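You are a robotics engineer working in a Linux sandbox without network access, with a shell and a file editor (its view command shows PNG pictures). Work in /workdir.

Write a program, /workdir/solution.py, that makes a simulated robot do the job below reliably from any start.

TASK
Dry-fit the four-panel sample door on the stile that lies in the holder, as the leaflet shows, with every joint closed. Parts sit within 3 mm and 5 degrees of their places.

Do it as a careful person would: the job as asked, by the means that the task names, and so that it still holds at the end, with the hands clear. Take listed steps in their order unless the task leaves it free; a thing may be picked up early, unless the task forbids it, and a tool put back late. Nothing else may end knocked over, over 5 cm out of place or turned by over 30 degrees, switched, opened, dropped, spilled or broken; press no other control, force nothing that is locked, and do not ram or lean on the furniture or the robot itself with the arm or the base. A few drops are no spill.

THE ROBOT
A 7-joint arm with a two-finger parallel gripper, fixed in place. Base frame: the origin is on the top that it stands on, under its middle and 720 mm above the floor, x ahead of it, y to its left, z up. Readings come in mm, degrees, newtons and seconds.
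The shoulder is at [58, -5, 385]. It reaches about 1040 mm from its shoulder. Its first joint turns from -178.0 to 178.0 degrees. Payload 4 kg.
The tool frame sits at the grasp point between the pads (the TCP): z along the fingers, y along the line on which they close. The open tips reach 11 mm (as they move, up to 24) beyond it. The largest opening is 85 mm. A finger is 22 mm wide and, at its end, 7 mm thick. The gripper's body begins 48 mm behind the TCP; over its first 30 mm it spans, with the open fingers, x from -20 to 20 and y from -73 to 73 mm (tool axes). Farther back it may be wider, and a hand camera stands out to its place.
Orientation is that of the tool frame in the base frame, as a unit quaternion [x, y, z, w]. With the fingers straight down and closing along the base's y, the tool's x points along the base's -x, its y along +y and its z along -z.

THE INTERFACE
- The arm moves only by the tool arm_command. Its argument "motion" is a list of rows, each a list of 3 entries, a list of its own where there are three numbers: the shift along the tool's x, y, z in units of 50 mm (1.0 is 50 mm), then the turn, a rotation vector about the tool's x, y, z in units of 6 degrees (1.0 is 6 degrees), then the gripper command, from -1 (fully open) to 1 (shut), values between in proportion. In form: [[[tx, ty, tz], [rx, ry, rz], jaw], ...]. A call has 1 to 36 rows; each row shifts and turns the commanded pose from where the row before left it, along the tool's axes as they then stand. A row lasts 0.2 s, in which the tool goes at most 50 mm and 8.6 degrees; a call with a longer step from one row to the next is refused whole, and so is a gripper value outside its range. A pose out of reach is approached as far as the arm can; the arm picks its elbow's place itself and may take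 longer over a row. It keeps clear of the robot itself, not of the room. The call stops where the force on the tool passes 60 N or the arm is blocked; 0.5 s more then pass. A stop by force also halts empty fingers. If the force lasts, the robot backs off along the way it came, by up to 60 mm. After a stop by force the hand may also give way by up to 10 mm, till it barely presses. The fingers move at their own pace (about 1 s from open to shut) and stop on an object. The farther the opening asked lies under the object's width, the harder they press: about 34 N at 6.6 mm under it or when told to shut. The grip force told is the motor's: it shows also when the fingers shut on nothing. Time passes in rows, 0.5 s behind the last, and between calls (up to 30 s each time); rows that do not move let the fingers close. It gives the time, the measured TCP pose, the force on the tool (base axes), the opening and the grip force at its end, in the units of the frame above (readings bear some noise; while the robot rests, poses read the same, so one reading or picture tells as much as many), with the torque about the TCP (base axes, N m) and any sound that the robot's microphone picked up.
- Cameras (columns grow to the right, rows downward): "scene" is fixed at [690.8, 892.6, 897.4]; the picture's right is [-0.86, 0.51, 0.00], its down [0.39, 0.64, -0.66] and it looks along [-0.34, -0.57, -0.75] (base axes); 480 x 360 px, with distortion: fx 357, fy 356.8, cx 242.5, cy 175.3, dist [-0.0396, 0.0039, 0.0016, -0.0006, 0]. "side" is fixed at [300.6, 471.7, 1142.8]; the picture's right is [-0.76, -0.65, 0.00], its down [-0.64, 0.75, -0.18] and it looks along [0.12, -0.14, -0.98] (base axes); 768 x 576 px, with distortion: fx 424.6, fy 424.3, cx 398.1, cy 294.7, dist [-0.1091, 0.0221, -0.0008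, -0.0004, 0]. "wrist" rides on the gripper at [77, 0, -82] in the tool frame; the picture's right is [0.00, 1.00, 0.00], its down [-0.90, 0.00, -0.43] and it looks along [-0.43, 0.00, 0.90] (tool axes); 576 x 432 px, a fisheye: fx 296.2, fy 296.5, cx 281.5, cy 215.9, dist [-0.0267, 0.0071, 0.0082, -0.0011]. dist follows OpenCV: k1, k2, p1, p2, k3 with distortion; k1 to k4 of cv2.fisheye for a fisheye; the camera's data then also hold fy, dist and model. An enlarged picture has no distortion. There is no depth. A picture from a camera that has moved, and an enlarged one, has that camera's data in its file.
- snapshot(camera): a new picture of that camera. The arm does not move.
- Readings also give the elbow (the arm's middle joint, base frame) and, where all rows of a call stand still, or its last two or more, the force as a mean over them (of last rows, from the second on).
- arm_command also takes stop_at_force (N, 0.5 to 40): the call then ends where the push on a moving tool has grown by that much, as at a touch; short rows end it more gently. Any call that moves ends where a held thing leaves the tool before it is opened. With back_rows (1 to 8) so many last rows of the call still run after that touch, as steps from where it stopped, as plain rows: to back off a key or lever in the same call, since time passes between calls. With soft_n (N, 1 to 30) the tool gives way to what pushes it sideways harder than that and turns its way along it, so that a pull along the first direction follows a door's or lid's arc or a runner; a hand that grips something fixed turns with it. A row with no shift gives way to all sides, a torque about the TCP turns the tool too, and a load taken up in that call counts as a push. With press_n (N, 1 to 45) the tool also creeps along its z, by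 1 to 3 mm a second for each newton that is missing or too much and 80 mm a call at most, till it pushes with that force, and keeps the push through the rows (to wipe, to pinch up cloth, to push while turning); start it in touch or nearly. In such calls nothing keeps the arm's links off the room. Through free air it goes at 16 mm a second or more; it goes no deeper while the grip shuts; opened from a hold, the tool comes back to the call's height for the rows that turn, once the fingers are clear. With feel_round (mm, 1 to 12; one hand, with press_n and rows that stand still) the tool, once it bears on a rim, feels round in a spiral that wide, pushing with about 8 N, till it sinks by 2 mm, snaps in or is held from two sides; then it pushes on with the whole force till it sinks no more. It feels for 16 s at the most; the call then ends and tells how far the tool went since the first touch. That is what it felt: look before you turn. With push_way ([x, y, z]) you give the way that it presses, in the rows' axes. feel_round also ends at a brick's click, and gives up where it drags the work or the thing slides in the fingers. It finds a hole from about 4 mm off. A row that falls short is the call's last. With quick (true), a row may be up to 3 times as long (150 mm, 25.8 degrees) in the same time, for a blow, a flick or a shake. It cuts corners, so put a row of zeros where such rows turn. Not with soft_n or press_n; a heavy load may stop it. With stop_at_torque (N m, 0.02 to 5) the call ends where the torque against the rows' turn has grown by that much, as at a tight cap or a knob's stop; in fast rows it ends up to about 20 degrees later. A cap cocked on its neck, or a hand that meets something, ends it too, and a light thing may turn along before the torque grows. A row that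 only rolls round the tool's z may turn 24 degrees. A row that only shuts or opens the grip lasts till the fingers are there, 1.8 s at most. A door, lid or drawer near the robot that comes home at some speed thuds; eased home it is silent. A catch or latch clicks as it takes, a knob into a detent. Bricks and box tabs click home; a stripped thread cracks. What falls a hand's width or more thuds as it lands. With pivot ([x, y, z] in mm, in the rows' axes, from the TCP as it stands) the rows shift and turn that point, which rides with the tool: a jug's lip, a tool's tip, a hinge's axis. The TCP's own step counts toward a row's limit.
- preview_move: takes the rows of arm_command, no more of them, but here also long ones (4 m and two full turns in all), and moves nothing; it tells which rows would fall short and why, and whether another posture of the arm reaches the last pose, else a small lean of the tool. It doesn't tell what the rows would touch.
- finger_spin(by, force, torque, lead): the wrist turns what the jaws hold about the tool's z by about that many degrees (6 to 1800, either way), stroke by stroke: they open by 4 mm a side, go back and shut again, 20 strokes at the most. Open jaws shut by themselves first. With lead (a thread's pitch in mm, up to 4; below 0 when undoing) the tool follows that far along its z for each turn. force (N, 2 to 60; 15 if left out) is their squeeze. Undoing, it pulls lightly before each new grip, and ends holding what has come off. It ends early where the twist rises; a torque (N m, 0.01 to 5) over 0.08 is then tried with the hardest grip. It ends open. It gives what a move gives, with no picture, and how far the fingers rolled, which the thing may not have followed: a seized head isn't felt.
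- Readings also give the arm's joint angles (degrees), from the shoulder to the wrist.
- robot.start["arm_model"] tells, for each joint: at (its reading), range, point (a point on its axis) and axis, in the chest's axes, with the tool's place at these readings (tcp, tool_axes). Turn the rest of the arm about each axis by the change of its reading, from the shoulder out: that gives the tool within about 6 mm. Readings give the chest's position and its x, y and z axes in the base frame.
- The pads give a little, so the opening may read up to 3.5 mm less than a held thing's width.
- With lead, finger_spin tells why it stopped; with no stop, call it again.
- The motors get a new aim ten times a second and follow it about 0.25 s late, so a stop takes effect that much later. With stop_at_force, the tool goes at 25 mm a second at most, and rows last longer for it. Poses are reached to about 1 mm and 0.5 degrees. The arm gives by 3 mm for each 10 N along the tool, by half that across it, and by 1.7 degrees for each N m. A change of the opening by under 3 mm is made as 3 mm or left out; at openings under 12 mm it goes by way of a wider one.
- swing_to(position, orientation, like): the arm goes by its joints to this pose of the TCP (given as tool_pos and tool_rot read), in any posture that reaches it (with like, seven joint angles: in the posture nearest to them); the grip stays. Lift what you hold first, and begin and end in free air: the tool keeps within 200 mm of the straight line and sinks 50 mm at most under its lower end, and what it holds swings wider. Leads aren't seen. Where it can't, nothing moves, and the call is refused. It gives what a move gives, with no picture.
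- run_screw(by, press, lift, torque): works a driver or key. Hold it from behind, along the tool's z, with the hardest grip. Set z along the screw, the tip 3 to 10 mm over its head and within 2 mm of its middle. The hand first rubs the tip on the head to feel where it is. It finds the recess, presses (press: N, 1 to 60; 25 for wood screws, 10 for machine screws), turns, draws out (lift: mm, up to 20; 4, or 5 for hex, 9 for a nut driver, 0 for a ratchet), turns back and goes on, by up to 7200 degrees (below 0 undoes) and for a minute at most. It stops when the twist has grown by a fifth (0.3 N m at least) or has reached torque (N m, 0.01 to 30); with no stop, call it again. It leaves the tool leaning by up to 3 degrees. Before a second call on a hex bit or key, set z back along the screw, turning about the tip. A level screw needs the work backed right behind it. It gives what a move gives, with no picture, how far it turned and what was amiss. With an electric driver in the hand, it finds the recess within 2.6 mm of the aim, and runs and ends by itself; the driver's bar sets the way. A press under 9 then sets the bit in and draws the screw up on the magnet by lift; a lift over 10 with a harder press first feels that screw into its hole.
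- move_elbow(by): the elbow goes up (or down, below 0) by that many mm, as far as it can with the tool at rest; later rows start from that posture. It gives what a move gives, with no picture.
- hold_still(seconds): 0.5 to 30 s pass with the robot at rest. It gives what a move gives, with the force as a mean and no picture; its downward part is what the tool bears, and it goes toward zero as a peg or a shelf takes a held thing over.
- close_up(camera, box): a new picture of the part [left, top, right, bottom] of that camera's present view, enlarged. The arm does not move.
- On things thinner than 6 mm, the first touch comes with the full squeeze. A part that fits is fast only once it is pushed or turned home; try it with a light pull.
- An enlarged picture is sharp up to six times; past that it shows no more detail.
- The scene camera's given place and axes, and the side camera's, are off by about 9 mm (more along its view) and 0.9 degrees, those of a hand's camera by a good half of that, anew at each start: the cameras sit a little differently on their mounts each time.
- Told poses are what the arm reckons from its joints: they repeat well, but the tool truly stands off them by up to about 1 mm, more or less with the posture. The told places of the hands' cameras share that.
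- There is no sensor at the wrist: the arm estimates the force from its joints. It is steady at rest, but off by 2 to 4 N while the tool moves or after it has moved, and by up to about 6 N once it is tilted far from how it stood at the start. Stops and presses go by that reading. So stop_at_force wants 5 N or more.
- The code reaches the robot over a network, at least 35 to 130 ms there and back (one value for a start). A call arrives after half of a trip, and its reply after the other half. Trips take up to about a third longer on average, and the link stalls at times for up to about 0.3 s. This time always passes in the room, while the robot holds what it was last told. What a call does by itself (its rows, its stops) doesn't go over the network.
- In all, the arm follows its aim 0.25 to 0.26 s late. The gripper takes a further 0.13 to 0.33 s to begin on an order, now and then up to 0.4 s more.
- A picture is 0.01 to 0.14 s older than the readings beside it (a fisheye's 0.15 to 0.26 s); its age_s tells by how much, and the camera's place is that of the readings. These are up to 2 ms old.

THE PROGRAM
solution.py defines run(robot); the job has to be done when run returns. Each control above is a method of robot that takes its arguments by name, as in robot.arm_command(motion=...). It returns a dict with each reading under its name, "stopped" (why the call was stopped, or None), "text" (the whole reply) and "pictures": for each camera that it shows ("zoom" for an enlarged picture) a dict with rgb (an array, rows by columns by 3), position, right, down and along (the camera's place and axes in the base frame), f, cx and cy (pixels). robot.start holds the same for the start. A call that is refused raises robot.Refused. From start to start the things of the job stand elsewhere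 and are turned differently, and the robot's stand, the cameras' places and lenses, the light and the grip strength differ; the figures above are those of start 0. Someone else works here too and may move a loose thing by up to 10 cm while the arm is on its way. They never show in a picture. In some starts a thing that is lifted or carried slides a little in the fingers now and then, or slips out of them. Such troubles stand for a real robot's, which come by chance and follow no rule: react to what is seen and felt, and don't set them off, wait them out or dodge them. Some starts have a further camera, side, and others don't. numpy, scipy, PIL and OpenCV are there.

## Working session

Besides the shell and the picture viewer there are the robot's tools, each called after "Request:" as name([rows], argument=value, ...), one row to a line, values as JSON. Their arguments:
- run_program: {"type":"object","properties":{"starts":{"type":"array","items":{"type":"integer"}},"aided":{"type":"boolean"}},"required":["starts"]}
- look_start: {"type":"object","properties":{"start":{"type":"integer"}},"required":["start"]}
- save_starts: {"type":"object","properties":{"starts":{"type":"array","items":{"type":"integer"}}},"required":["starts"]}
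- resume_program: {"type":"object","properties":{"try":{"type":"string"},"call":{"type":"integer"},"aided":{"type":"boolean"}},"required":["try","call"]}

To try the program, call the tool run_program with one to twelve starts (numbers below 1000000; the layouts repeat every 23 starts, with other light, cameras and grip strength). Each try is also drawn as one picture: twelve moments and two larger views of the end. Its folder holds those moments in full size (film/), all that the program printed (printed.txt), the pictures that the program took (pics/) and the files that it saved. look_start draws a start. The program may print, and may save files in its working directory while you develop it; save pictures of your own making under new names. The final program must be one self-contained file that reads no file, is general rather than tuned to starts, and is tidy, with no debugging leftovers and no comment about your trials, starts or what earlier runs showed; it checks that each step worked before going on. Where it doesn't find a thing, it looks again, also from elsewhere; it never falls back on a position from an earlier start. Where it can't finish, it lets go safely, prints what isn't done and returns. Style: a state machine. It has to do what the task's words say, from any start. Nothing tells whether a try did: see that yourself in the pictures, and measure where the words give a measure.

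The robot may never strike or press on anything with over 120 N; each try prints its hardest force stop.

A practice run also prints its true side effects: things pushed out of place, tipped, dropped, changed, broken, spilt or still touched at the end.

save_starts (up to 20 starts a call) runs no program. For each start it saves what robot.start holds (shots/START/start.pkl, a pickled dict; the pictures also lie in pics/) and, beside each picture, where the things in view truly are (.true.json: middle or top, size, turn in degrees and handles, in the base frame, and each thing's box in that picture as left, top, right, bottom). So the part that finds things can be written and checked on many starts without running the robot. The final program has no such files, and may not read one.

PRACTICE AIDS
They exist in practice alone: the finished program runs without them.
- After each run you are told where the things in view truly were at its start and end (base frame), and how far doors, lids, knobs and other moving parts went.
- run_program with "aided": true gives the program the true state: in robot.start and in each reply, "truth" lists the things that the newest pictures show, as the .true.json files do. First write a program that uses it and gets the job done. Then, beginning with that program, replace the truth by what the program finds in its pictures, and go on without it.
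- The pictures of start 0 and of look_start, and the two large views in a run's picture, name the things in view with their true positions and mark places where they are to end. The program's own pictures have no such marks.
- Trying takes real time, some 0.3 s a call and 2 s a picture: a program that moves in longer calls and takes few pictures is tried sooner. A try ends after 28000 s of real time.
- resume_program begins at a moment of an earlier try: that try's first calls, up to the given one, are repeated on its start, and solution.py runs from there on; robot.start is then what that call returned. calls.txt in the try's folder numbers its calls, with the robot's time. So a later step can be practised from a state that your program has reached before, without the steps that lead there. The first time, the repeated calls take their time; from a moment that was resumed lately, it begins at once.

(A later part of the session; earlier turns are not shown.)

Request:
run_program(starts=[0,1,2,3,4,5,6,7,8,9,10,11], aided=true)

```text
start 0: the program ran to its end; ended at 60 s after 28 calls; force stops 0; side effects: none; picture: runs/018_start0/film.png
truly, at the start (base frame, mm): door stile middle [368.0, 292.0, 20.0], turned 93.0 degrees; wide door rail middle [223.0, -103.0, 104.0], turned 92.0 degrees; lock rail middle [423.0, -96.0, 104.0], turned 92.0 degrees; narrow door rail middle [323.0, -99.0, 104.0], turned 92.0 degrees; short raised panel middle [395.0, 632.0, 47.0], turned 101.0 degrees; short raised panel middle [277.0, 609.0, 47.0], turned 101.0 degrees; short muntin middle [433.0, 411.0, 15.0], turned 85.0 degrees; long raised panel middle [336.0, 621.0, 47.0], turned 101.0 degrees; long raised panel middle [218.0, 597.0, 47.0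], turned 101.0 degrees; long muntin middle [428.0, 190.0, 15.0], turned 95.0 degrees; door stile middle [265.0, 270.0, 32.0], turned 90.0 degrees; rail block middle [323.0, -99.0, 17.0], turned 92.0 degrees
truly, at the end (base frame, mm): door stile middle [368.0, 292.0, 20.0], turned 93.0 degrees; wide door rail middle [223.0, -103.0, 104.0], turned 92.0 degrees; lock rail middle [423.0, -96.0, 104.0], turned 92.0 degrees; narrow door rail middle [323.0, -99.0, 104.0], turned 92.0 degrees; short raised panel middle [395.0, 632.0, 47.0], turned 101.0 degrees; short raised panel middle [277.0, 609.0, 47.0], turned 101.0 degrees; short muntin middle [433.0, 411.0, 15.0], turned 85.0 degrees; long raised panel middle [336.0, 621.0, 47.0], turned 101.0 degrees; long raised panel middle [218.0, 597.0, 47.0], turned 101.0 degrees; long muntin middle [428.0, 190.0, 15.0], turned 95.0 degrees; door stile middle [265.0, 270.0, 32.0], turned 90.0 degrees; panel stand middle [306.0, 615.0, 10.0], turned 101.0 degrees; leaflet middle [45.0, 552.0, 133.0], turned 97.0 degrees
  0.11] sup [1. 1. 1. 1. 1. 1.] seen [ 15. 122. 104.  87.  63.  75.] score 1.0 #1
   fit [ 0.6  -1.75 -6.31  0.01 -0.04  0.03] sup [1. 1. 1. 1. 1. 1.] seen [ 14. 162.  38. 158.  13.  87.] score 1.0 #2
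   fit [ 6.16 -0.44 -6.32  0.24  0.16 -0.09] sup [1. 1. 1. 1. 1. 1.] seen [ 10. 160. 135. 118.  70.  79.] score 1.0 #3
   fit [ 2.81 -2.62 -7.11  0.17  0.1  -0.03] sup [1. 1. 1. 1. 1. 1.] seen [ 14. 150.  25. 135.  23.  90.] score 1.0 #4
   fit [-4.05  2.35 -4.34  0.13 -0.14 -0.13] sup [1. 1. 1. 1. 1. 1.] seen [ 15. 150. 165.  72.  94.  87.] score 1.0 #5
   fit [-0.88  7.95 -5.72 -0.15 -0.28 -0.04] sup [0.94 1.   1.   1.   1.   1.  ] seen [ 11. 154. 102. 123.  68.  78.] score 1.0 #6
mount [-7.27  2.16 -6.48  0.15  0.26 -0.  ] door [265.65 270.58  31.88   0.02   0.    90.03] 1.8181676910409013
== SURVEY  34.8 [6.6, 2.3, -25.7, 133.6, 15.8, 45.0, -98.1]
survey #7
hull [2.69]
place [(0.92, array([0.95, 0.91])), (0.92, array([0.96, 0.92])), (0.71, array([0.88, 0.34]))]
slots [[0.63, 0.57, 0.97], [0.89, 0.69, 0.88], [0.75, 0.84, 0.88]]
place [(0.76, array([0.86, 0.74])), (0.76, array([0.86, 0.74])), (0.76, array([0.86, 0.74]))]
slots [[0.83, 0.49, 0.8, 0.63], [0.44, 0.79, 0.48, 0.89], [0.83, 0.49, 0.8, 0.63], [0.44, 0.79, 0.48, 0.89]]
place [(1.0, array([0.94, 1.  ])), (0.33, array([0.74, 0.32]))]
place [(0.97, array([0.92, 0.98])), (0.4, array([0.39, 0.39])), (0.41, array([0.49, 0.4 ])), (0.68, array([0.56, 0.67]))]
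place [(0.97, array([0.91, 0.98])), (0.45, array([0.46, 0.44]))]
[('wide rail (step 2)', [223.2, -101.1, 101.5, 0.5, 0.1, 91.9]), ('lock rail (step 2)', [423.7, -94.9, 102.1, -0.0, -0.0, 92.2]), ('narrow rail (step 2)', [323.9, -97.8, 102.0, 0.1, 0.1, 91.6]), ('short panel (step 3)', [394.9, 634.5, 47.8, 0.5, 0.2, 101.4]), ('long panel (step 3)', [218.8, 599.4, 47.9, 0.1, -0.8, 101.2]), ('short muntin (step 4)', [434.0, 413.9, 12.8, 0.2, 0.1, 85.1]), ('long muntin (step 4)', [428.9, 192.2, 15.3, 0.0, -0.0, 94.7]), ('short panel (step 5)', [277.9, 610.9, 47.3, -1.1, -1.5, 101.5]), ('long panel (step 5)', [336.1, 622.6, 47.0, -0.5, -0.3, 101.3]), ('top stile (step 6)', [367.9, 294.2, 21.2, -0.0, -0.1, 93.3])]
== CHOOSE  47.1 [69.9, 46.6, 1.2, 37.4, -0.8, 84.3, 0.1]
== CLEAR  47.1 [69.9, 46.6, 1.2, 37.4, -0.8, 84.3, 0.1]
Not done, still to fit: wide rail (step 2), lock rail (step 2), narrow rail (step 2), short panel (step 3), long panel (step 3), short muntin (step 4), long muntin (step 4), short panel (step 5), long panel (step 5), top stile (step 6).

start 1: the program ran to its end; ended at 58 s after 28 calls; force stops 0; side effects: none; picture: runs/018_start1/film.png
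truly, at the start (base frame, mm): door stile middle [369.0, 289.0, 20.0], turned 91.0 degrees; wide door rail middle [181.0, -120.0, 104.0], turned 118.0 degrees; lock rail middle [357.0, -25.0, 104.0], turned 118.0 degrees; narrow door rail middle [269.0, -72.0, 104.0], turned 118.0 degrees; short raised panel middle [363.0, 677.0, 47.0], turned 113.0 degrees; short raised panel middle [253.0, 629.0, 47.0], turned 113.0 degrees; short muntin middle [423.0, 445.0, 15.0], turned 96.0 degrees; long raised panel middle [308.0, 653.0, 47.0], turned 113.0 degrees; long raised panel middle [198.0, 606.0, 47.0], turned 113.0 degrees; long muntin middle [431.0, 228.0, 15.0], turned 89.0 degrees; door stile middle [265.0, 270.0, 32.0], turned 90.0 degrees; leaflet middle [-27.0, 541.0, 133.0], turned 93.0 degrees; panel stand middle [280.0, 641.0, 10.0], turned 113.0 degrees
truly, at the end (base frame, mm): door stile middle [369.0, 289.0, 20.0], turned 91.0 degrees; wide door rail middle [181.0, -120.0, 104.0], turned 118.0 degrees; lock rail middle [357.0, -25.0, 104.0], turned 118.0 degrees; narrow door rail middle [269.0, -72.0, 104.0], turned 118.0 degrees; short raised panel middle [363.0, 677.0, 47.0], turned 113.0 degrees; short raised panel middle [253.0, 629.0, 47.0], turned 113.0 degrees; short muntin middle [423.0, 445.0, 15.0], turned 96.0 degrees; long raised panel middle [308.0, 653.0, 47.0], turned 113.0 degrees; long raised panel middle [198.0, 606.0, 47.0], turned 113.0 degrees; long muntin middle [431.0, 228.0, 15.0], turned 89.0 degrees; door stile middle [265.0, 270.0, 32.0], turned 90.0 degrees; panel stand middle [280.0, 641.0, 10.0], turned 113.0 degrees
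en [ 15. 127. 106.  93.  62.  76.] score 1.0 #1
   fit [-3.45 -1.4   2.92  0.01  0.08  0.4 ] sup [1. 1. 1. 1. 1. 1.] seen [ 14. 156.  42. 152.  13.  86.] score 1.0 #2
   fit [-5.9  -6.97  3.77 -0.09  0.34  0.31] sup [0.81 1.   1.   1.   0.99 1.  ] seen [ 12. 145. 125. 105.  69.  77.] score 0.99 #3
   fit [-5.76 -2.15  2.43  0.22  0.37  0.32] sup [1. 1. 1. 1. 1. 1.] seen [ 14. 159.  27. 141.  23.  92.] score 1.0 #4
   fit [ 0.61 -1.32  4.58  0.73 -0.38  0.11] sup [0.94 1.   1.   1.   1.   1.  ] seen [ 16. 144. 158.  70.  94.  88.] score 0.99 #5
   fit [ 2.39 -5.59  4.8   0.01 -0.49  0.27] sup [0.92 1.   1.   1.   1.   1.  ] seen [ 12. 157.  61. 131.  44.  79.] score 0.99 #6
mount [ 0.39 -2.78  2.53  0.12  0.48  0.37] door [264.79 270.1   32.11   0.     0.02  90.06] 0.8932205547586195
== SURVEY  33.6 [42.6, -0.3, 9.0, 135.6, 14.4, 44.9, -96.8]
survey #7
hull [2.71]
place [(0.83, array([0.89, 0.68])), (0.49, array([0.47, 0.6 ])), (0.78, array([0.87, 0.48]))]
slots [[0.71, 0.45, 0.89], [0.93, 0.64, 0.71], [0.78, 0.9, 0.6]]
place [(0.79, array([0.86, 0.77])), (0.79, array([0.87, 0.77])), (0.79, array([0.87, 0.77]))]
slots [[0.85, 0.55, 0.89, 0.56], [0.44, 0.86, 0.46, 0.85], [0.85, 0.55, 0.89, 0.56], [0.44, 0.86, 0.46, 0.85]]
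place [(1.0, array([0.97, 1.  ]))]
place [(0.98, array([0.95, 0.98])), (0.65, array([0.61, 0.63])), (0.42, array([0.33, 0.43])), (0.51, array([0.37, 0.52]))]
place [(0.95, array([0.9 , 0.96])), (0.63, array([0.81, 0.59])), (0.38, array([0.45, 0.35]))]
[('wide rail (step 2)', [181.2, -119.3, 102.4, 0.2, 0.4, 118.4]), ('lock rail (step 2)', [358.0, -24.1, 102.9, -0.0, 0.1, 118.1]), ('narrow rail (step 2)', [269.6, -71.6, 102.2, 0.4, 0.1, 118.4]), ('short panel (step 3)', [252.3, 630.4, 48.1, -0.2, -0.4, 113.1]), ('long panel (step 3)', [197.1, 607.3, 47.9, -0.2, -0.7, 113.2]), ('short muntin (step 4)', [422.9, 445.9, 15.8, 0.2, 0.1, 96.4]), ('long muntin (step 4)', [432.0, 229.4, 13.3, 0.3, 0.2, 88.9]), ('short panel (step 5)', [362.2, 678.0, 47.3, 0.6, 0.6, 113.6]), ('long panel (step 5)', [307.4, 653.8, 48.7, -0.2, -0.8, 113.2]), ('top stile (step 6)', [369.1, 290.5, 20.3, -0.0, -0.1, 91.5])]
== CHOOSE  45.6 [75.0, 46.4, 18.0, 38.5, -14.0, 84.5, 5.7]
== CLEAR  45.6 [75.0, 46.4, 18.0, 38.5, -14.0, 84.5, 5.7]
Not done, still to fit: wide rail (step 2), lock rail (step 2), narrow rail (step 2), short panel (step 3), long panel (step 3), short muntin (step 4), long muntin (step 4), short panel (step 5), long panel (step 5), top stile (step 6).

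start 2: the program ran to its end; ended at 57 s after 28 calls; force stops 0; side effects: none; picture: runs/018_start2/film.png
truly, at the start (base frame, mm): door stile middle [365.0, -146.0, 20.0], turned 47.0 degrees; wide door rail middle [-55.0, -218.0, 104.0], turned 53.0 degrees; lock rail middle [105.0, -338.0, 104.0], turned 53.0 degrees; narrow door rail middle [25.0, -278.0, 104.0], turned 53.0 degrees; short raised panel middle [684.0, 148.0, 47.0], turned 61.0 degrees; short raised panel middle [579.0, 206.0, 47.0], turned 61.0 degrees; short muntin middle [537.0, -76.0, 15.0], turned 43.0 degrees; long raised panel middle [631.0, 177.0, 47.0], turned 61.0 degrees; long raised panel middle [526.0, 235.0, 47.0], turned 61.0 degrees; long muntin middle [341.0, -262.0, 15.0], turned 49.0 degrees; door stile middle [308.0, -67.0, 32.0], turned 45.0 degrees
truly, at the end (base frame, mm): door stile middle [365.0, -146.0, 20.0], turned 47.0 degrees; wide door rail middle [-55.0, -218.0, 104.0], turned 53.0 degrees; lock rail middle [105.0, -338.0, 104.0], turned 53.0 degrees; narrow door rail middle [25.0, -278.0, 104.0], turned 53.0 degrees; short raised panel middle [684.0, 148.0, 47.0], turned 61.0 degrees; short raised panel middle [579.0, 206.0, 47.0], turned 61.0 degrees; short muntin middle [537.0, -76.0, 15.0], turned 43.0 degrees; long raised panel middle [631.0, 177.0, 47.0], turned 61.0 degrees; long raised panel middle [526.0, 235.0, 47.0], turned 61.0 degrees; long muntin middle [341.0, -262.0, 15.0], turned 49.0 degrees; door stile middle [308.0, -67.0, 32.0], turned 45.0 degrees; panel stand middle [605.0, 192.0, 10.0], turned 61.0 degrees; leaflet middle [390.0, 379.0, 133.0], turned 41.0 degrees
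, 75.0, -135.0]
== CALIBRATE  10.7 [12.4, -8.3, 9.3, 115.7, 1.9, 60.5, -2.0]
   fit [ 1.68 -2.99 -9.99 -0.1  -0.06  0.07] sup [0.99 1.   1.   1.   1.   1.  ] seen [ 14. 140. 118. 107.  68.  82.] score 1.0 #1
   fit [ -2.79  -0.18 -10.55  -0.03   0.01  -0.05] sup [1. 1. 1. 1. 1. 1.] seen [ 14. 168.  44. 164.  13.  88.] score 1.0 #2
   fit [-8.35 -4.6  -8.78  0.29  0.26 -0.06] sup [0.97 1.   1.   1.   1.   1.  ] seen [ 12. 140. 114. 109.  63.  76.] score 1.0 #3
   fit [-3.94  0.64 -9.46 -0.16  0.06  0.  ] sup [1. 1. 1. 1. 1. 1.] seen [ 14. 157.  30. 138.  27.  91.] score 1.0 #4
   fit [ 3.66  2.23 -3.92  0.01 -0.15 -0.06] sup [1. 1. 1. 1. 1. 1.] seen [ 12. 144. 156.  64.  81.  75.] score 1.0 #5
   fit [ 3.46 -6.47 -8.98  0.12 -0.35 -0.02] sup [1. 1. 1. 1. 1. 1.] seen [ 10. 174.   7. 171.  10.  95.] score 1.0 #6
mount [  2.53   1.15 -10.69   0.47   0.13   0.15] door [306.77 -67.36  31.83   0.01   0.    44.85] 2.3836893249207733
== SURVEY  33.5 [36.2, 22.6, 109.1, 137.4, -17.3, 46.5, -50.6]
survey #7
hull [2.15]
place [(0.84, array([0.88, 0.79])), (0.24, array([0.18, 0.4 ])), (0.54, array([0.52, 0.62]))]
slots [[0.76, 0.57, 0.92], [0.93, 0.62, 0.7], [0.78, 0.89, 0.72]]
place [(0.75, array([0.87, 0.71])), (0.75, array([0.88, 0.71])), (0.75, array([0.88, 0.72]))]
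slots [[0.85, 0.53, 0.87, 0.55], [0.45, 0.86, 0.45, 0.88], [0.85, 0.53, 0.87, 0.55], [0.45, 0.86, 0.45, 0.88]]
place [(1.0, array([1., 1.]))]
place [(0.97, array([0.94, 0.97]))]
place [(0.97, array([0.93, 0.98]))]
[('wide rail (step 2)', [-54.5, -216.4, 102.3, 0.1, 0.2, 52.6]), ('lock rail (step 2)', [104.7, -336.0, 102.9, 0.5, -0.1, 53.5]), ('narrow rail (step 2)', [25.3, -276.4, 102.5, 0.1, -0.2, 53.4]), ('short panel (step 3)', [578.9, 206.4, 44.7, -1.5, -1.0, 60.4]), ('long panel (step 3)', [630.7, 177.1, 45.6, -1.6, -0.8, 60.8]), ('short muntin (step 4)', [536.1, -76.3, 13.6, 0.1, -0.0, 43.3]), ('long muntin (step 4)', [340.4, -262.0, 16.2, 0.0, 0.0, 49.0]), ('short panel (step 5)', [683.3, 148.2, 45.2, -0.0, 0.2, 60.9]), ('long panel (step 5)', [526.4, 235.6, 46.2, -0.6, -0.6, 60.7]), ('top stile (step 6)', [364.0, -145.3, 21.8, -0.1, 0.1, 46.9])]
== CHOOSE  45.9 [56.0, 41.1, 77.6, 76.1, -46.6, 82.5, 33.5]
== CLEAR  45.9 [56.0, 41.1, 77.6, 76.1, -46.6, 82.5, 33.5]
Not done, still to fit: wide rail (step 2), lock rail (step 2), narrow rail (step 2), short panel (step 3), long panel (step 3), short muntin (step 4), long muntin (step 4), short panel (step 5), long panel (step 5), top stile (step 6).

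start 3: the program ran to its end; ended at 60 s after 28 calls; force stops 0; side effects: none; picture: runs/018_start3/film.png
truly, at the start (base frame, mm): door stile middle [349.0, 273.0, 20.0], turned 91.0 degrees; wide door rail middle [186.0, -90.0, 104.0], turned 84.0 degrees; lock rail middle [385.0, -110.0, 104.0], turned 84.0 degrees; narrow door rail middle [285.0, -100.0, 104.0], turned 84.0 degrees; short raised panel middle [372.0, 652.0, 47.0], turned 104.0 degrees; short raised panel middle [255.0, 623.0, 47.0], turned 104.0 degrees; short muntin middle [413.0, 388.0, 15.0], turned 92.0 degrees; long raised panel middle [313.0, 638.0, 47.0], turned 104.0 degrees; long raised panel middle [197.0, 608.0, 47.0], turned 104.0 degrees; long muntin middle [422.0, 146.0, 15.0], turned 89.0 degrees; door stile middle [265.0, 270.0, 32.0], turned 90.0 degrees; rail block middle [285.0, -100.0, 17.0], turned 84.0 degrees
truly, at the end (base frame, mm): door stile middle [349.0, 273.0, 20.0], turned 91.0 degrees; wide door rail middle [186.0, -90.0, 104.0], turned 84.0 degrees; lock rail middle [385.0, -110.0, 104.0], turned 84.0 degrees; narrow door rail middle [285.0, -100.0, 104.0], turned 84.0 degrees; short raised panel middle [372.0, 652.0, 47.0], turned 104.0 degrees; short raised panel middle [255.0, 623.0, 47.0], turned 104.0 degrees; short muntin middle [413.0, 388.0, 15.0], turned 92.0 degrees; long raised panel middle [313.0, 638.0, 47.0], turned 104.0 degrees; long raised panel middle [197.0, 608.0, 47.0], turned 104.0 degrees; long muntin middle [422.0, 146.0, 15.0], turned 89.0 degrees; door stile middle [265.0, 270.0, 32.0], turned 90.0 degrees; panel stand middle [284.0, 630.0, 10.0], turned 104.0 degrees; leaflet middle [11.0, 597.0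, 133.0], turned 81.0 degrees
-27.0]
   fit [ 3.89 -5.    1.25  0.39  0.12 -0.06] sup [1. 1. 1. 1. 1. 1.] seen [ 15. 136. 113. 102.  64.  79.] score 1.0 #1
   fit [-1.99 -0.05  0.94  0.01  0.14 -0.21] sup [1. 1. 1. 1. 1. 1.] seen [ 14. 159.  37. 155.  13.  87.] score 1.0 #2
   fit [-4.34 -4.87  2.15 -0.04  0.29 -0.17] sup [0.94 1.   1.   1.   1.   1.  ] seen [ 11. 148. 126. 108.  69.  77.] score 1.0 #3
   fit [-3.26 -2.72  0.08  0.08  0.37 -0.1 ] sup [1. 1. 1. 1. 1. 1.] seen [ 14. 155.  25. 140.  22.  91.] score 1.0 #4
   fit [ 2.63 -1.9   1.74  0.66  0.3  -0.25] sup [1. 1. 1. 1. 1. 1.] seen [ 16. 140. 154.  68.  92.  86.] score 1.0 #5
   fit [ 4.99 -7.51  2.24  0.07 -0.36 -0.1 ] sup [0.96 1.   1.   1.   1.   1.  ] seen [ 11. 155.  51. 130.  38.  79.] score 1.0 #6
mount [ 3.54  1.32  0.28  0.7   0.05 -0.13] door [264.96 269.11  31.89   0.01   0.01  89.97] 1.163172517140174
== SURVEY  34.3 [-11.4, 1.3, -44.5, 134.7, 15.8, 44.7, -97.8]
survey #7
hull [2.68]
place [(0.89, array([0.95, 0.82])), (0.77, array([0.86, 0.56])), (0.69, array([0.78, 0.55]))]
slots [[0.76, 0.53, 0.92], [0.92, 0.61, 0.82], [0.74, 0.91, 0.54]]
place [(0.8, array([0.88, 0.78])), (0.8, array([0.88, 0.78])), (0.8, array([0.88, 0.78]))]
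slots [[0.82, 0.54, 0.82, 0.6], [0.47, 0.79, 0.45, 0.87], [0.82, 0.54, 0.82, 0.6], [0.47, 0.79, 0.45, 0.87]]
place [(0.9, array([0.98, 0.9 ])), (0.9, array([0.98, 0.9 ]))]
place [(0.97, array([0.92, 0.98])), (0.6, array([0.4 , 0.61])), (0.41, array([0.4 , 0.41]))]
place [(0.96, array([0.9 , 0.97]))]
[('wide rail (step 2)', [185.4, -90.3, 102.5, 0.1, 0.5, 84.5]), ('lock rail (step 2)', [385.0, -111.0, 103.3, -0.4, 0.5, 84.4]), ('narrow rail (step 2)', [285.6, -100.5, 103.0, 0.4, 0.4, 83.9]), ('short panel (step 3)', [254.9, 622.5, 44.9, -0.4, -0.3, 104.3]), ('long panel (step 3)', [197.1, 608.0, 45.8, -0.2, -0.5, 104.3]), ('short muntin (step 4)', [413.2, 387.3, 13.7, 0.0, -0.0, 91.7]), ('long muntin (step 4)', [421.9, 145.2, 13.7, 0.0, -0.0, 88.8]), ('short panel (step 5)', [371.4, 653.2, 43.4, 0.5, 0.6, 104.4]), ('long panel (step 5)', [313.2, 637.3, 44.5, -1.0, -1.1, 104.5]), ('top stile (step 6)', [348.7, 272.9, 19.6, -0.1, 0.0, 90.5])]
== CHOOSE  47.5 [65.7, 46.7, -10.9, 38.1, 8.5, 83.8, -3.0]
== CLEAR  47.5 [65.7, 46.7, -10.9, 38.1, 8.5, 83.8, -3.0]
Not done, still to fit: wide rail (step 2), lock rail (step 2), narrow rail (step 2), short panel (step 3), long panel (step 3), short muntin (step 4), long muntin (step 4), short panel (step 5), long panel (step 5), top stile (step 6).

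start 4: the program ran to its end; ended at 58 s after 28 calls; force stops 0; side effects: none; picture: runs/018_start4/film.png
truly, at the start (base frame, mm): door stile middle [367.0, 257.0, 20.0], turned 88.0 degrees; wide door rail middle [178.0, -50.0, 104.0], turned 68.0 degrees; lock rail middle [364.0, -125.0, 104.0], turned 68.0 degrees; narrow door rail middle [271.0, -88.0, 104.0], turned 68.0 degrees; short raised panel middle [355.0, 624.0, 47.0], turned 82.0 degrees; short raised panel middle [237.0, 641.0, 47.0], turned 82.0 degrees; short muntin middle [448.0, 425.0, 15.0], turned 88.0 degrees; long raised panel middle [296.0, 633.0, 47.0], turned 82.0 degrees; long raised panel middle [177.0, 650.0, 47.0], turned 82.0 degrees; long muntin middle [438.0, 151.0, 15.0], turned 87.0 degrees; door stile middle [265.0, 270.0, 32.0], turned 90.0 degrees; leaflet middle [-18.0, 617.0, 133.0], turned 80.0 degrees
truly, at the end (base frame, mm): door stile middle [367.0, 257.0, 20.0], turned 88.0 degrees; wide door rail middle [178.0, -50.0, 104.0], turned 68.0 degrees; lock rail middle [364.0, -125.0, 104.0], turned 68.0 degrees; narrow door rail middle [271.0, -88.0, 104.0], turned 68.0 degrees; short raised panel middle [355.0, 624.0, 47.0], turned 82.0 degrees; short raised panel middle [237.0, 641.0, 47.0], turned 82.0 degrees; short muntin middle [448.0, 425.0, 15.0], turned 88.0 degrees; long raised panel middle [296.0, 633.0, 47.0], turned 82.0 degrees; long raised panel middle [177.0, 650.0, 47.0], turned 82.0 degrees; long muntin middle [438.0, 151.0, 15.0], turned 87.0 degrees; door stile middle [265.0, 270.0, 32.0], turned 90.0 degrees; panel stand middle [266.0, 637.0, 10.0], turned 82.0 degrees; leaflet middle [-18.0, 617.0, 133.0],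 turned 80.0 degrees
3.02 -3.57 -0.2   0.08 -0.06] sup [1. 1. 1. 1. 1. 1.] seen [ 15. 129. 111.  92.  65.  77.] score 1.0 #1
   fit [-0.88  0.27 -3.29 -0.02 -0.06 -0.22] sup [1. 1. 1. 1. 1. 1.] seen [ 14. 160.  38. 156.  13.  87.] score 1.0 #2
   fit [-0.55 -2.65 -3.98  0.15 -0.02 -0.33] sup [0.95 1.   1.   1.   1.   1.  ] seen [ 10. 153. 130. 112.  70.  78.] score 1.0 #3
   fit [-2.43 -3.67 -2.85  0.06 -0.13 -0.18] sup [1. 1. 1. 1. 1. 1.] seen [ 14. 155.  26. 139.  23.  92.] score 1.0 #4
   fit [-1.45  0.92 -2.37 -0.22 -0.04 -0.08] sup [1. 1. 1. 1. 1. 1.] seen [ 16. 145. 159.  69.  93.  87.] score 1.0 #5
   fit [ 3.33 -0.59 -3.29 -0.06 -0.12 -0.25] sup [0.96 1.   1.   1.   1.   1.  ] seen [ 12. 156.  72. 128.  51.  79.] score 1.0 #6
mount [-0.86 -3.62 -4.07 -0.27  0.08 -0.36] door [266.02 270.99  31.95   0.02  -0.01  90.19] 1.4107436199631476
== SURVEY  33.4 [44.1, 0.2, 11.9, 135.1, 13.9, 44.9, -96.1]
survey #7
hull [2.7]
place [(0.92, array([0.96, 0.84])), (0.8, array([0.91, 0.5 ])), (0.81, array([0.87, 0.58]))]
slots [[0.75, 0.58, 0.94], [0.93, 0.69, 0.75], [0.74, 0.97, 0.65]]
place [(0.75, array([0.87, 0.72])), (0.75, array([0.87, 0.72])), (0.75, array([0.87, 0.72]))]
slots [[0.87, 0.55, 0.84, 0.66], [0.47, 0.88, 0.51, 0.84], [0.87, 0.55, 0.84, 0.66], [0.47, 0.88, 0.51, 0.84]]
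place [(1.0, array([1., 1.])), (0.79, array([0.25, 0.81]))]
place [(0.98, array([0.95, 0.98])), (0.45, array([0.45, 0.46]))]
place [(0.96, array([0.92, 0.97])), (0.46, array([0.43, 0.47])), (0.47, array([0.35, 0.48]))]
[('wide rail (step 2)', [179.9, -49.5, 102.2, 0.0, 0.1, 68.6]), ('lock rail (step 2)', [366.2, -123.3, 102.3, 0.9, -0.7, 68.3]), ('narrow rail (step 2)', [273.2, -87.1, 102.3, -0.1, -0.0, 68.3]), ('short panel (step 3)', [355.2, 627.0, 45.9, 0.4, 0.0, 82.0]), ('long panel (step 3)', [295.6, 636.0, 46.1, -0.2, -0.9, 82.1]), ('short muntin (step 4)', [449.0, 427.7, 14.2, 0.2, 0.2, 88.4]), ('long muntin (step 4)', [440.0, 152.8, 13.2, 0.2, 0.1, 86.9]), ('short panel (step 5)', [235.9, 643.9, 46.4, 0.5, -0.2, 81.9]), ('long panel (step 5)', [176.5, 652.2, 46.4, 0.4, -0.2, 81.9]), ('top stile (step 6)', [368.6, 258.9, 19.4, 0.0, -0.1, 87.9])]
== CHOOSE  45.6 [75.8, 47.0, 21.3, 37.6, -16.8, 85.4, 6.5]
== CLEAR  45.6 [75.8, 47.0, 21.3, 37.6, -16.8, 85.4, 6.5]
Not done, still to fit: wide rail (step 2), lock rail (step 2), narrow rail (step 2), short panel (step 3), long panel (step 3), short muntin (step 4), long muntin (step 4), short panel (step 5), long panel (step 5), top stile (step 6).

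start 5: the program ran to its end; ended at 57 s after 28 calls; force stops 0; side effects: none; picture: runs/018_start5/film.png
truly, at the start (base frame, mm): door stile middle [370.0, -136.0, 20.0], turned 44.0 degrees; wide door rail middle [-38.0, -240.0, 104.0], turned 63.0 degrees; lock rail middle [141.0, -330.0, 104.0], turned 63.0 degrees; narrow door rail middle [51.0, -285.0, 104.0], turned 63.0 degrees; short raised panel middle [611.0, 60.0, 47.0], turned 14.0 degrees; short raised panel middle [582.0, 176.0, 47.0], turned 14.0 degrees; short muntin middle [484.0, -108.0, 15.0], turned 38.0 degrees; long raised panel middle [596.0, 118.0, 47.0], turned 14.0 degrees; long raised panel middle [567.0, 235.0, 47.0], turned 14.0 degrees; long muntin middle [357.0, -240.0, 15.0], turned 34.0 degrees; door stile middle [308.0, -67.0, 32.0], turned 45.0 degrees
truly, at the end (base frame, mm): door stile middle [370.0, -136.0, 20.0], turned 44.0 degrees; wide door rail middle [-38.0, -240.0, 104.0], turned 63.0 degrees; lock rail middle [141.0, -330.0, 104.0], turned 63.0 degrees; narrow door rail middle [51.0, -285.0, 104.0], turned 63.0 degrees; short raised panel middle [611.0, 60.0, 47.0], turned 14.0 degrees; short raised panel middle [582.0, 176.0, 47.0], turned 14.0 degrees; short muntin middle [484.0, -108.0, 15.0], turned 38.0 degrees; long raised panel middle [596.0, 118.0, 47.0], turned 14.0 degrees; long raised panel middle [567.0, 235.0, 47.0], turned 14.0 degrees; long muntin middle [357.0, -240.0, 15.0], turned 34.0 degrees; door stile middle [308.0, -67.0, 32.0], turned 45.0 degrees; panel stand middle [589.0, 147.0, 10.0], turned 14.0 degrees; leaflet middle [309.0, 292.0, 133.0], turned 58.0 degrees
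  -2.59  0.06 -0.08  0.36] sup [1. 1. 1. 1. 1. 1.] seen [ 15. 132. 110. 100.  66.  81.] score 1.0 #1
   fit [-1.53  0.45 -1.71 -0.05  0.1   0.26] sup [1. 1. 1. 1. 1. 1.] seen [ 14. 190.  41. 186.  14. 100.] score 1.0 #2
   fit [-5.48  1.39 -1.35  0.07  0.39  0.21] sup [0.99 1.   1.   1.   1.   1.  ] seen [ 12. 139. 107. 110.  53.  76.] score 1.0 #3
   fit [-2.04  2.28 -1.93 -0.07  0.04  0.28] sup [1.   1.   1.   1.   1.   0.99] seen [ 14. 156.  30. 137.  26.  92.] score 1.0 #4
   fit [-0.98  0.02 -1.96  0.31 -0.28  0.25] sup [1. 1. 1. 1. 1. 1.] seen [ 12. 150. 162.  67.  82.  76.] score 1.0 #5
   fit [-5.04 -2.78 -0.82 -0.04 -0.34  0.33] sup [1. 1. 1. 1. 1. 1.] seen [ 10. 158.   6. 156.  10.  85.] score 1.0 #6
mount [ 2.78  3.1  -1.7   0.26  0.02  0.27] door [308.16 -67.41  31.88   0.    -0.01  45.04] 0.7760254013415112
== SURVEY  33.0 [15.0, 57.1, 123.9, 136.4, -43.2, 76.0, -5.0]
survey #7
hull [1.85]
place [(0.78, array([0.81, 0.78])), (0.71, array([1.  , 0.31])), (0.69, array([0.97, 0.25]))]
slots [[0.79, 0.45, 0.95], [0.91, 0.71, 0.75], [0.68, 0.93, 0.63]]
place [(0.72, array([0.83, 0.71])), (0.73, array([0.84, 0.72])), (0.73, array([0.84, 0.72]))]
slots [[0.85, 0.61, 0.83, 0.61], [0.5, 0.85, 0.53, 0.88], [0.85, 0.61, 0.83, 0.61], [0.5, 0.85, 0.53, 0.88]]
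place [(1.0, array([1., 1.])), (1.0, array([1., 1.]))]
place [(0.98, array([0.96, 0.98])), (0.48, array([0.46, 0.45]))]
place [(0.97, array([0.91, 0.97])), (0.46, array([0.78, 0.37])), (0.42, array([0.3 , 0.42]))]
[('wide rail (step 2)', [-36.6, -240.5, 101.8, 0.0, 0.2, 63.0]), ('lock rail (step 2)', [142.3, -330.8, 102.6, -0.1, 0.1, 63.3]), ('narrow rail (step 2)', [52.7, -285.5, 102.2, 0.1, 0.0, 63.4]), ('short panel (step 3)', [583.7, 177.9, 45.4, 0.0, -0.5, 13.9]), ('long panel (step 3)', [569.1, 236.1, 45.6, 0.2, -0.5, 13.9]), ('short muntin (step 4)', [486.8, -107.9, 13.1, 0.0, -0.1, 38.1]), ('long muntin (step 4)', [359.9, -240.0, 12.2, 0.2, 0.0, 34.0]), ('short panel (step 5)', [612.7, 60.9, 45.1, 0.3, -0.1, 13.9]), ('long panel (step 5)', [598.2, 119.1, 45.8, 0.1, -0.8, 13.8]), ('top stile (step 6)', [371.7, -136.3, 20.7, -0.1, 0.1, 44.1])]
== CHOOSE  45.1 [57.0, 55.0, 101.1, 76.0, -65.8, 98.3, 43.5]
== CLEAR  45.1 [57.0, 55.0, 101.1, 76.0, -65.8, 98.3, 43.5]
Not done, still to fit: wide rail (step 2), lock rail (step 2), narrow rail (step 2), short panel (step 3), long panel (step 3), short muntin (step 4), long muntin (step 4), short panel (step 5), long panel (step 5), top stile (step 6).

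start 6: the program ran to its end; ended at 60 s after 28 calls; force stops 0; side effects: none; picture: runs/018_start6/film.png
truly, at the start (base frame, mm): door stile middle [365.0, 259.0, 20.0], turned 92.0 degrees; wide door rail middle [204.0, -123.0, 104.0], turned 111.0 degrees; lock rail middle [390.0, -50.0, 104.0], turned 111.0 degrees; narrow door rail middle [297.0, -87.0, 104.0], turned 111.0 degrees; short raised panel middle [332.0, 587.0, 47.0], turned 82.0 degrees; short raised panel middle [213.0, 604.0, 47.0], turned 82.0 degrees; short muntin middle [429.0, 444.0, 15.0], turned 80.0 degrees; long raised panel middle [272.0, 595.0, 47.0], turned 82.0 degrees; long raised panel middle [153.0, 613.0, 47.0], turned 82.0 degrees; long muntin middle [425.0, 206.0, 15.0], turned 84.0 degrees; door stile middle [265.0, 270.0, 32.0], turned 90.0 degrees; rail block middle [297.0, -87.0, 17.0], turned 111.0 degrees
truly, at the end (base frame, mm): door stile middle [365.0, 259.0, 20.0], turned 92.0 degrees; wide door rail middle [204.0, -123.0, 104.0], turned 111.0 degrees; lock rail middle [390.0, -50.0, 104.0], turned 111.0 degrees; narrow door rail middle [297.0, -87.0, 104.0], turned 111.0 degrees; short raised panel middle [332.0, 587.0, 47.0], turned 82.0 degrees; short raised panel middle [213.0, 604.0, 47.0], turned 82.0 degrees; short muntin middle [429.0, 444.0, 15.0], turned 80.0 degrees; long raised panel middle [272.0, 595.0, 47.0], turned 82.0 degrees; long raised panel middle [153.0, 613.0, 47.0], turned 82.0 degrees; long muntin middle [425.0, 206.0, 15.0], turned 84.0 degrees; door stile middle [265.0, 270.0, 32.0], turned 90.0 degrees; panel stand middle [243.0, 600.0, 10.0], turned 82.0 degrees
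score 1.0 #1
   fit [-0.18 -3.36 -8.73 -0.01 -0.1   0.37] sup [1. 1. 1. 1. 1. 1.] seen [ 14. 164.  38. 160.  13.  88.] score 1.0 #2
   fit [ 0.02 -7.3  -7.87  0.27  0.01  0.3 ] sup [0.96 1.   1.   1.   1.   1.  ] seen [ 11. 157. 135. 113.  71.  79.] score 1.0 #3
   fit [-2.39 -2.83 -8.3   0.08 -0.1   0.43] sup [1. 1. 1. 1. 1. 1.] seen [ 14. 153.  25. 138.  22.  91.] score 1.0 #4
   fit [-2.47  4.35 -5.07 -0.29 -0.28  0.35] sup [1. 1. 1. 1. 1. 1.] seen [ 15. 146. 160.  69.  93.  86.] score 1.0 #5
   fit [ 4.91  2.59 -8.58 -0.13 -0.05  0.41] sup [0.96 1.   1.   1.   1.   1.  ] seen [ 12. 157.  65. 129.  46.  79.] score 1.0 #6
mount [ 0.28 -3.7  -9.13 -0.26 -0.21  0.34] door [265.62 269.76  31.91   0.01  -0.02  90.05] 1.5213226820489405
== SURVEY  33.5 [-6.6, 1.8, -39.0, 134.1, 15.7, 45.0, -97.8]
survey #7
hull [2.84]
place [(0.83, array([0.87, 0.75])), (0.71, array([0.81, 0.36])), (0.48, array([0.4 , 0.63]))]
slots [[0.74, 0.54, 0.85], [0.89, 0.64, 0.74], [0.7, 0.87, 0.56]]
place [(0.74, array([0.85, 0.72])), (0.74, array([0.85, 0.72])), (0.74, array([0.85, 0.72]))]
slots [[0.87, 0.54, 0.85, 0.62], [0.6, 0.88, 0.5, 0.82], [0.87, 0.54, 0.85, 0.62], [0.6, 0.88, 0.5, 0.82]]
place [(1.0, array([0.99, 1.  ])), (0.9, array([0.2 , 0.95])), (0.91, array([0.26, 0.96]))]
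place [(0.99, array([0.97, 0.99])), (0.68, array([0.54, 0.66])), (0.48, array([0.33, 0.49])), (0.38, array([0.48, 0.36]))]
place [(0.96, array([0.86, 0.98])), (0.67, array([0.76, 0.64])), (0.39, array([0.5 , 0.37]))]
[('wide rail (step 2)', [204.3, -122.7, 101.8, 0.2, 0.2, 111.2]), ('lock rail (step 2)', [391.2, -50.2, 102.5, -0.2, -0.0, 111.4]), ('narrow rail (step 2)', [297.9, -86.4, 102.0, -0.2, -0.0, 111.3]), ('short panel (step 3)', [332.1, 588.3, 44.2, -0.5, -0.9, 81.7]), ('long panel (step 3)', [153.7, 613.2, 46.0, 0.6, 0.2, 81.8]), ('short muntin (step 4)', [430.0, 445.1, 11.9, 0.2, 0.1, 79.6]), ('long muntin (step 4)', [426.3, 207.0, 12.4, 0.1, 0.0, 83.7]), ('short panel (step 5)', [212.9, 604.9, 45.2, 0.5, -0.1, 81.7]), ('long panel (step 5)', [272.9, 596.7, 44.8, -0.4, -0.8, 81.9]), ('top stile (step 6)', [365.8, 259.7, 20.3, -0.1, 0.0, 91.9])]
== CHOOSE  46.0 [67.0, 46.4, -7.3, 38.1, 6.0, 83.6, -2.3]
== CLEAR  46.0 [67.0, 46.4, -7.3, 38.1, 6.0, 83.6, -2.3]
Not done, still to fit: wide rail (step 2), lock rail (step 2), narrow rail (step 2), short panel (step 3), long panel (step 3), short muntin (step 4), long muntin (step 4), short panel (step 5), long panel (step 5), top stile (step 6).

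start 7: the program ran to its end; ended at 59 s after 28 calls; force stops 0; side effects: none; picture: runs/018_start7/film.png
truly, at the start (base frame, mm): door stile middle [388.0, -142.0, 20.0], turned 45.0 degrees; wide door rail middle [-54.0, -225.0, 104.0], turned 59.0 degrees; lock rail middle [117.0, -330.0, 104.0], turned 59.0 degrees; narrow door rail middle [31.0, -278.0, 104.0], turned 59.0 degrees; short raised panel middle [624.0, 156.0, 47.0], turned 68.0 degrees; short raised panel middle [513.0, 202.0, 47.0], turned 68.0 degrees; short muntin middle [530.0, -84.0, 15.0], turned 35.0 degrees; long raised panel middle [569.0, 179.0, 47.0], turned 68.0 degrees; long raised panel middle [458.0, 224.0, 47.0], turned 68.0 degrees; long muntin middle [369.0, -231.0, 15.0], turned 47.0 degrees; door stile middle [308.0, -67.0, 32.0], turned 45.0 degrees
truly, at the end (base frame, mm): door stile middle [388.0, -142.0, 20.0], turned 45.0 degrees; wide door rail middle [-54.0, -225.0, 104.0], turned 59.0 degrees; lock rail middle [117.0, -330.0, 104.0], turned 59.0 degrees; narrow door rail middle [31.0, -278.0, 104.0], turned 59.0 degrees; short raised panel middle [624.0, 156.0, 47.0], turned 68.0 degrees; short raised panel middle [513.0, 202.0, 47.0], turned 68.0 degrees; short muntin middle [530.0, -84.0, 15.0], turned 35.0 degrees; long raised panel middle [569.0, 179.0, 47.0], turned 68.0 degrees; long raised panel middle [458.0, 224.0, 47.0], turned 68.0 degrees; long muntin middle [369.0, -231.0, 15.0], turned 47.0 degrees; door stile middle [308.0, -67.0, 32.0], turned 45.0 degrees; panel stand middle [541.0, 190.0, 10.0], turned 68.0 degrees
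LIBRATE  11.2 [11.3, -8.0, 9.0, 115.5, 1.8, 60.2, -2.0]
   fit [-4.72 -2.54  2.58 -0.1   0.17 -0.88] sup [1. 1. 1. 1. 1. 1.] seen [ 15. 127. 105.  97.  64.  80.] score 1.0 #1
   fit [-3.04  1.7   1.95 -0.02 -0.05 -0.98] sup [1. 1. 1. 1. 1. 1.] seen [ 14. 162.  39. 158.  13.  87.] score 1.0 #2
   fit [-7.49  4.27  1.11  0.03 -0.04 -1.06] sup [0.94 1.   1.   1.   1.   1.  ] seen [ 12. 135. 103. 105.  53.  75.] score 0.99 #3
   fit [-2.79  6.53  3.08  0.08 -0.33 -0.86] sup [1.   1.   1.   1.   1.   0.99] seen [ 14. 161.  37. 137.  31.  93.] score 1.0 #4
   fit [-3.31  1.71 -1.78 -0.37  0.12 -0.55] sup [1. 1. 1. 1. 1. 1.] seen [ 12. 155. 168.  68.  83.  77.] score 1.0 #5
   fit [-8.5   0.1   2.27 -0.05  0.07 -0.98] sup [1. 1. 1. 1. 1. 1.] seen [ 10. 181.   7. 180.  10.  96.] score 1.0 #6
mount [ 2.77 -0.92  2.59 -0.42  0.11  0.6 ] door [307.61 -67.23  31.84   0.01  -0.03  44.99] 1.3572022551807321
== SURVEY  33.9 [35.7, 20.5, 104.5, 136.0, -15.0, 45.9, -54.8]
survey #7
hull [1.67]
place [(0.8, array([0.81, 0.81])), (0.67, array([0.73, 0.56])), (0.52, array([0.6 , 0.34]))]
slots [[0.63, 0.44, 0.92], [0.92, 0.67, 0.73], [0.73, 0.85, 0.68]]
place [(0.71, array([0.87, 0.67])), (0.71, array([0.87, 0.67])), (0.7, array([0.87, 0.66]))]
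slots [[0.8, 0.41, 0.87, 0.63], [0.38, 0.75, 0.48, 0.91], [0.8, 0.41, 0.87, 0.63], [0.38, 0.75, 0.48, 0.91]]
place [(1.0, array([0.94, 1.  ])), (0.36, array([0.35, 0.35]))]
place [(0.98, array([0.89, 0.98]))]
place [(0.96, array([0.89, 0.97]))]
[('wide rail (step 2)', [-52.5, -227.0, 102.4, 0.3, 0.2, 58.6]), ('lock rail (step 2)', [117.2, -330.3, 101.0, -0.1, 0.4, 59.4]), ('narrow rail (step 2)', [32.3, -278.7, 101.4, 0.0, -0.0, 58.8]), ('short panel (step 3)', [514.8, 203.4, 46.7, -0.2, -0.4, 67.7]), ('long panel (step 3)', [569.0, 180.7, 45.8, 0.0, 0.5, 67.9]), ('short muntin (step 4)', [532.2, -83.5, 13.9, 0.1, -0.0, 35.1]), ('long muntin (step 4)', [370.6, -230.7, 15.2, -0.0, -0.0, 46.9]), ('short panel (step 5)', [625.6, 157.1, 47.9, -1.1, -0.7, 67.8]), ('long panel (step 5)', [460.1, 225.3, 47.5, -0.4, -0.5, 67.7]), ('top stile (step 6)', [390.2, -141.8, 20.4, -0.0, -0.1, 45.2])]
== CHOOSE  46.5 [56.2, 41.3, 77.6, 76.0, -46.5, 82.5, 33.2]
== CLEAR  46.5 [56.2, 41.3, 77.6, 76.0, -46.5, 82.5, 33.2]
Not done, still to fit: wide rail (step 2), lock rail (step 2), narrow rail (step 2), short panel (step 3), long panel (step 3), short muntin (step 4), long muntin (step 4), short panel (step 5), long panel (step 5), top stile (step 6).

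start 8: the program ran to its end; ended at 59 s after 28 calls; force stops 0; side effects: none; picture: runs/018_start8/film.png
truly, at the start (base frame, mm): door stile middle [357.0, 260.0, 20.0], turned 89.0 degrees; wide door rail middle [189.0, -48.0, 104.0], turned 91.0 degrees; lock rail middle [389.0, -45.0, 104.0], turned 91.0 degrees; narrow door rail middle [289.0, -46.0, 104.0], turned 91.0 degrees; short raised panel middle [346.0, 654.0, 47.0], turned 87.0 degrees; short raised panel middle [226.0, 661.0, 47.0], turned 87.0 degrees; short muntin middle [429.0, 420.0, 15.0], turned 74.0 degrees; long raised panel middle [286.0, 658.0, 47.0], turned 87.0 degrees; long raised panel middle [166.0, 665.0, 47.0], turned 87.0 degrees; long muntin middle [430.0, 237.0, 15.0], turned 93.0 degrees; door stile middle [265.0, 270.0, 32.0], turned 90.0 degrees; leaflet middle [17.0, 509.0, 133.0], turned 89.0 degrees; panel stand middle [256.0, 659.0, 10.0], turned 87.0 degrees
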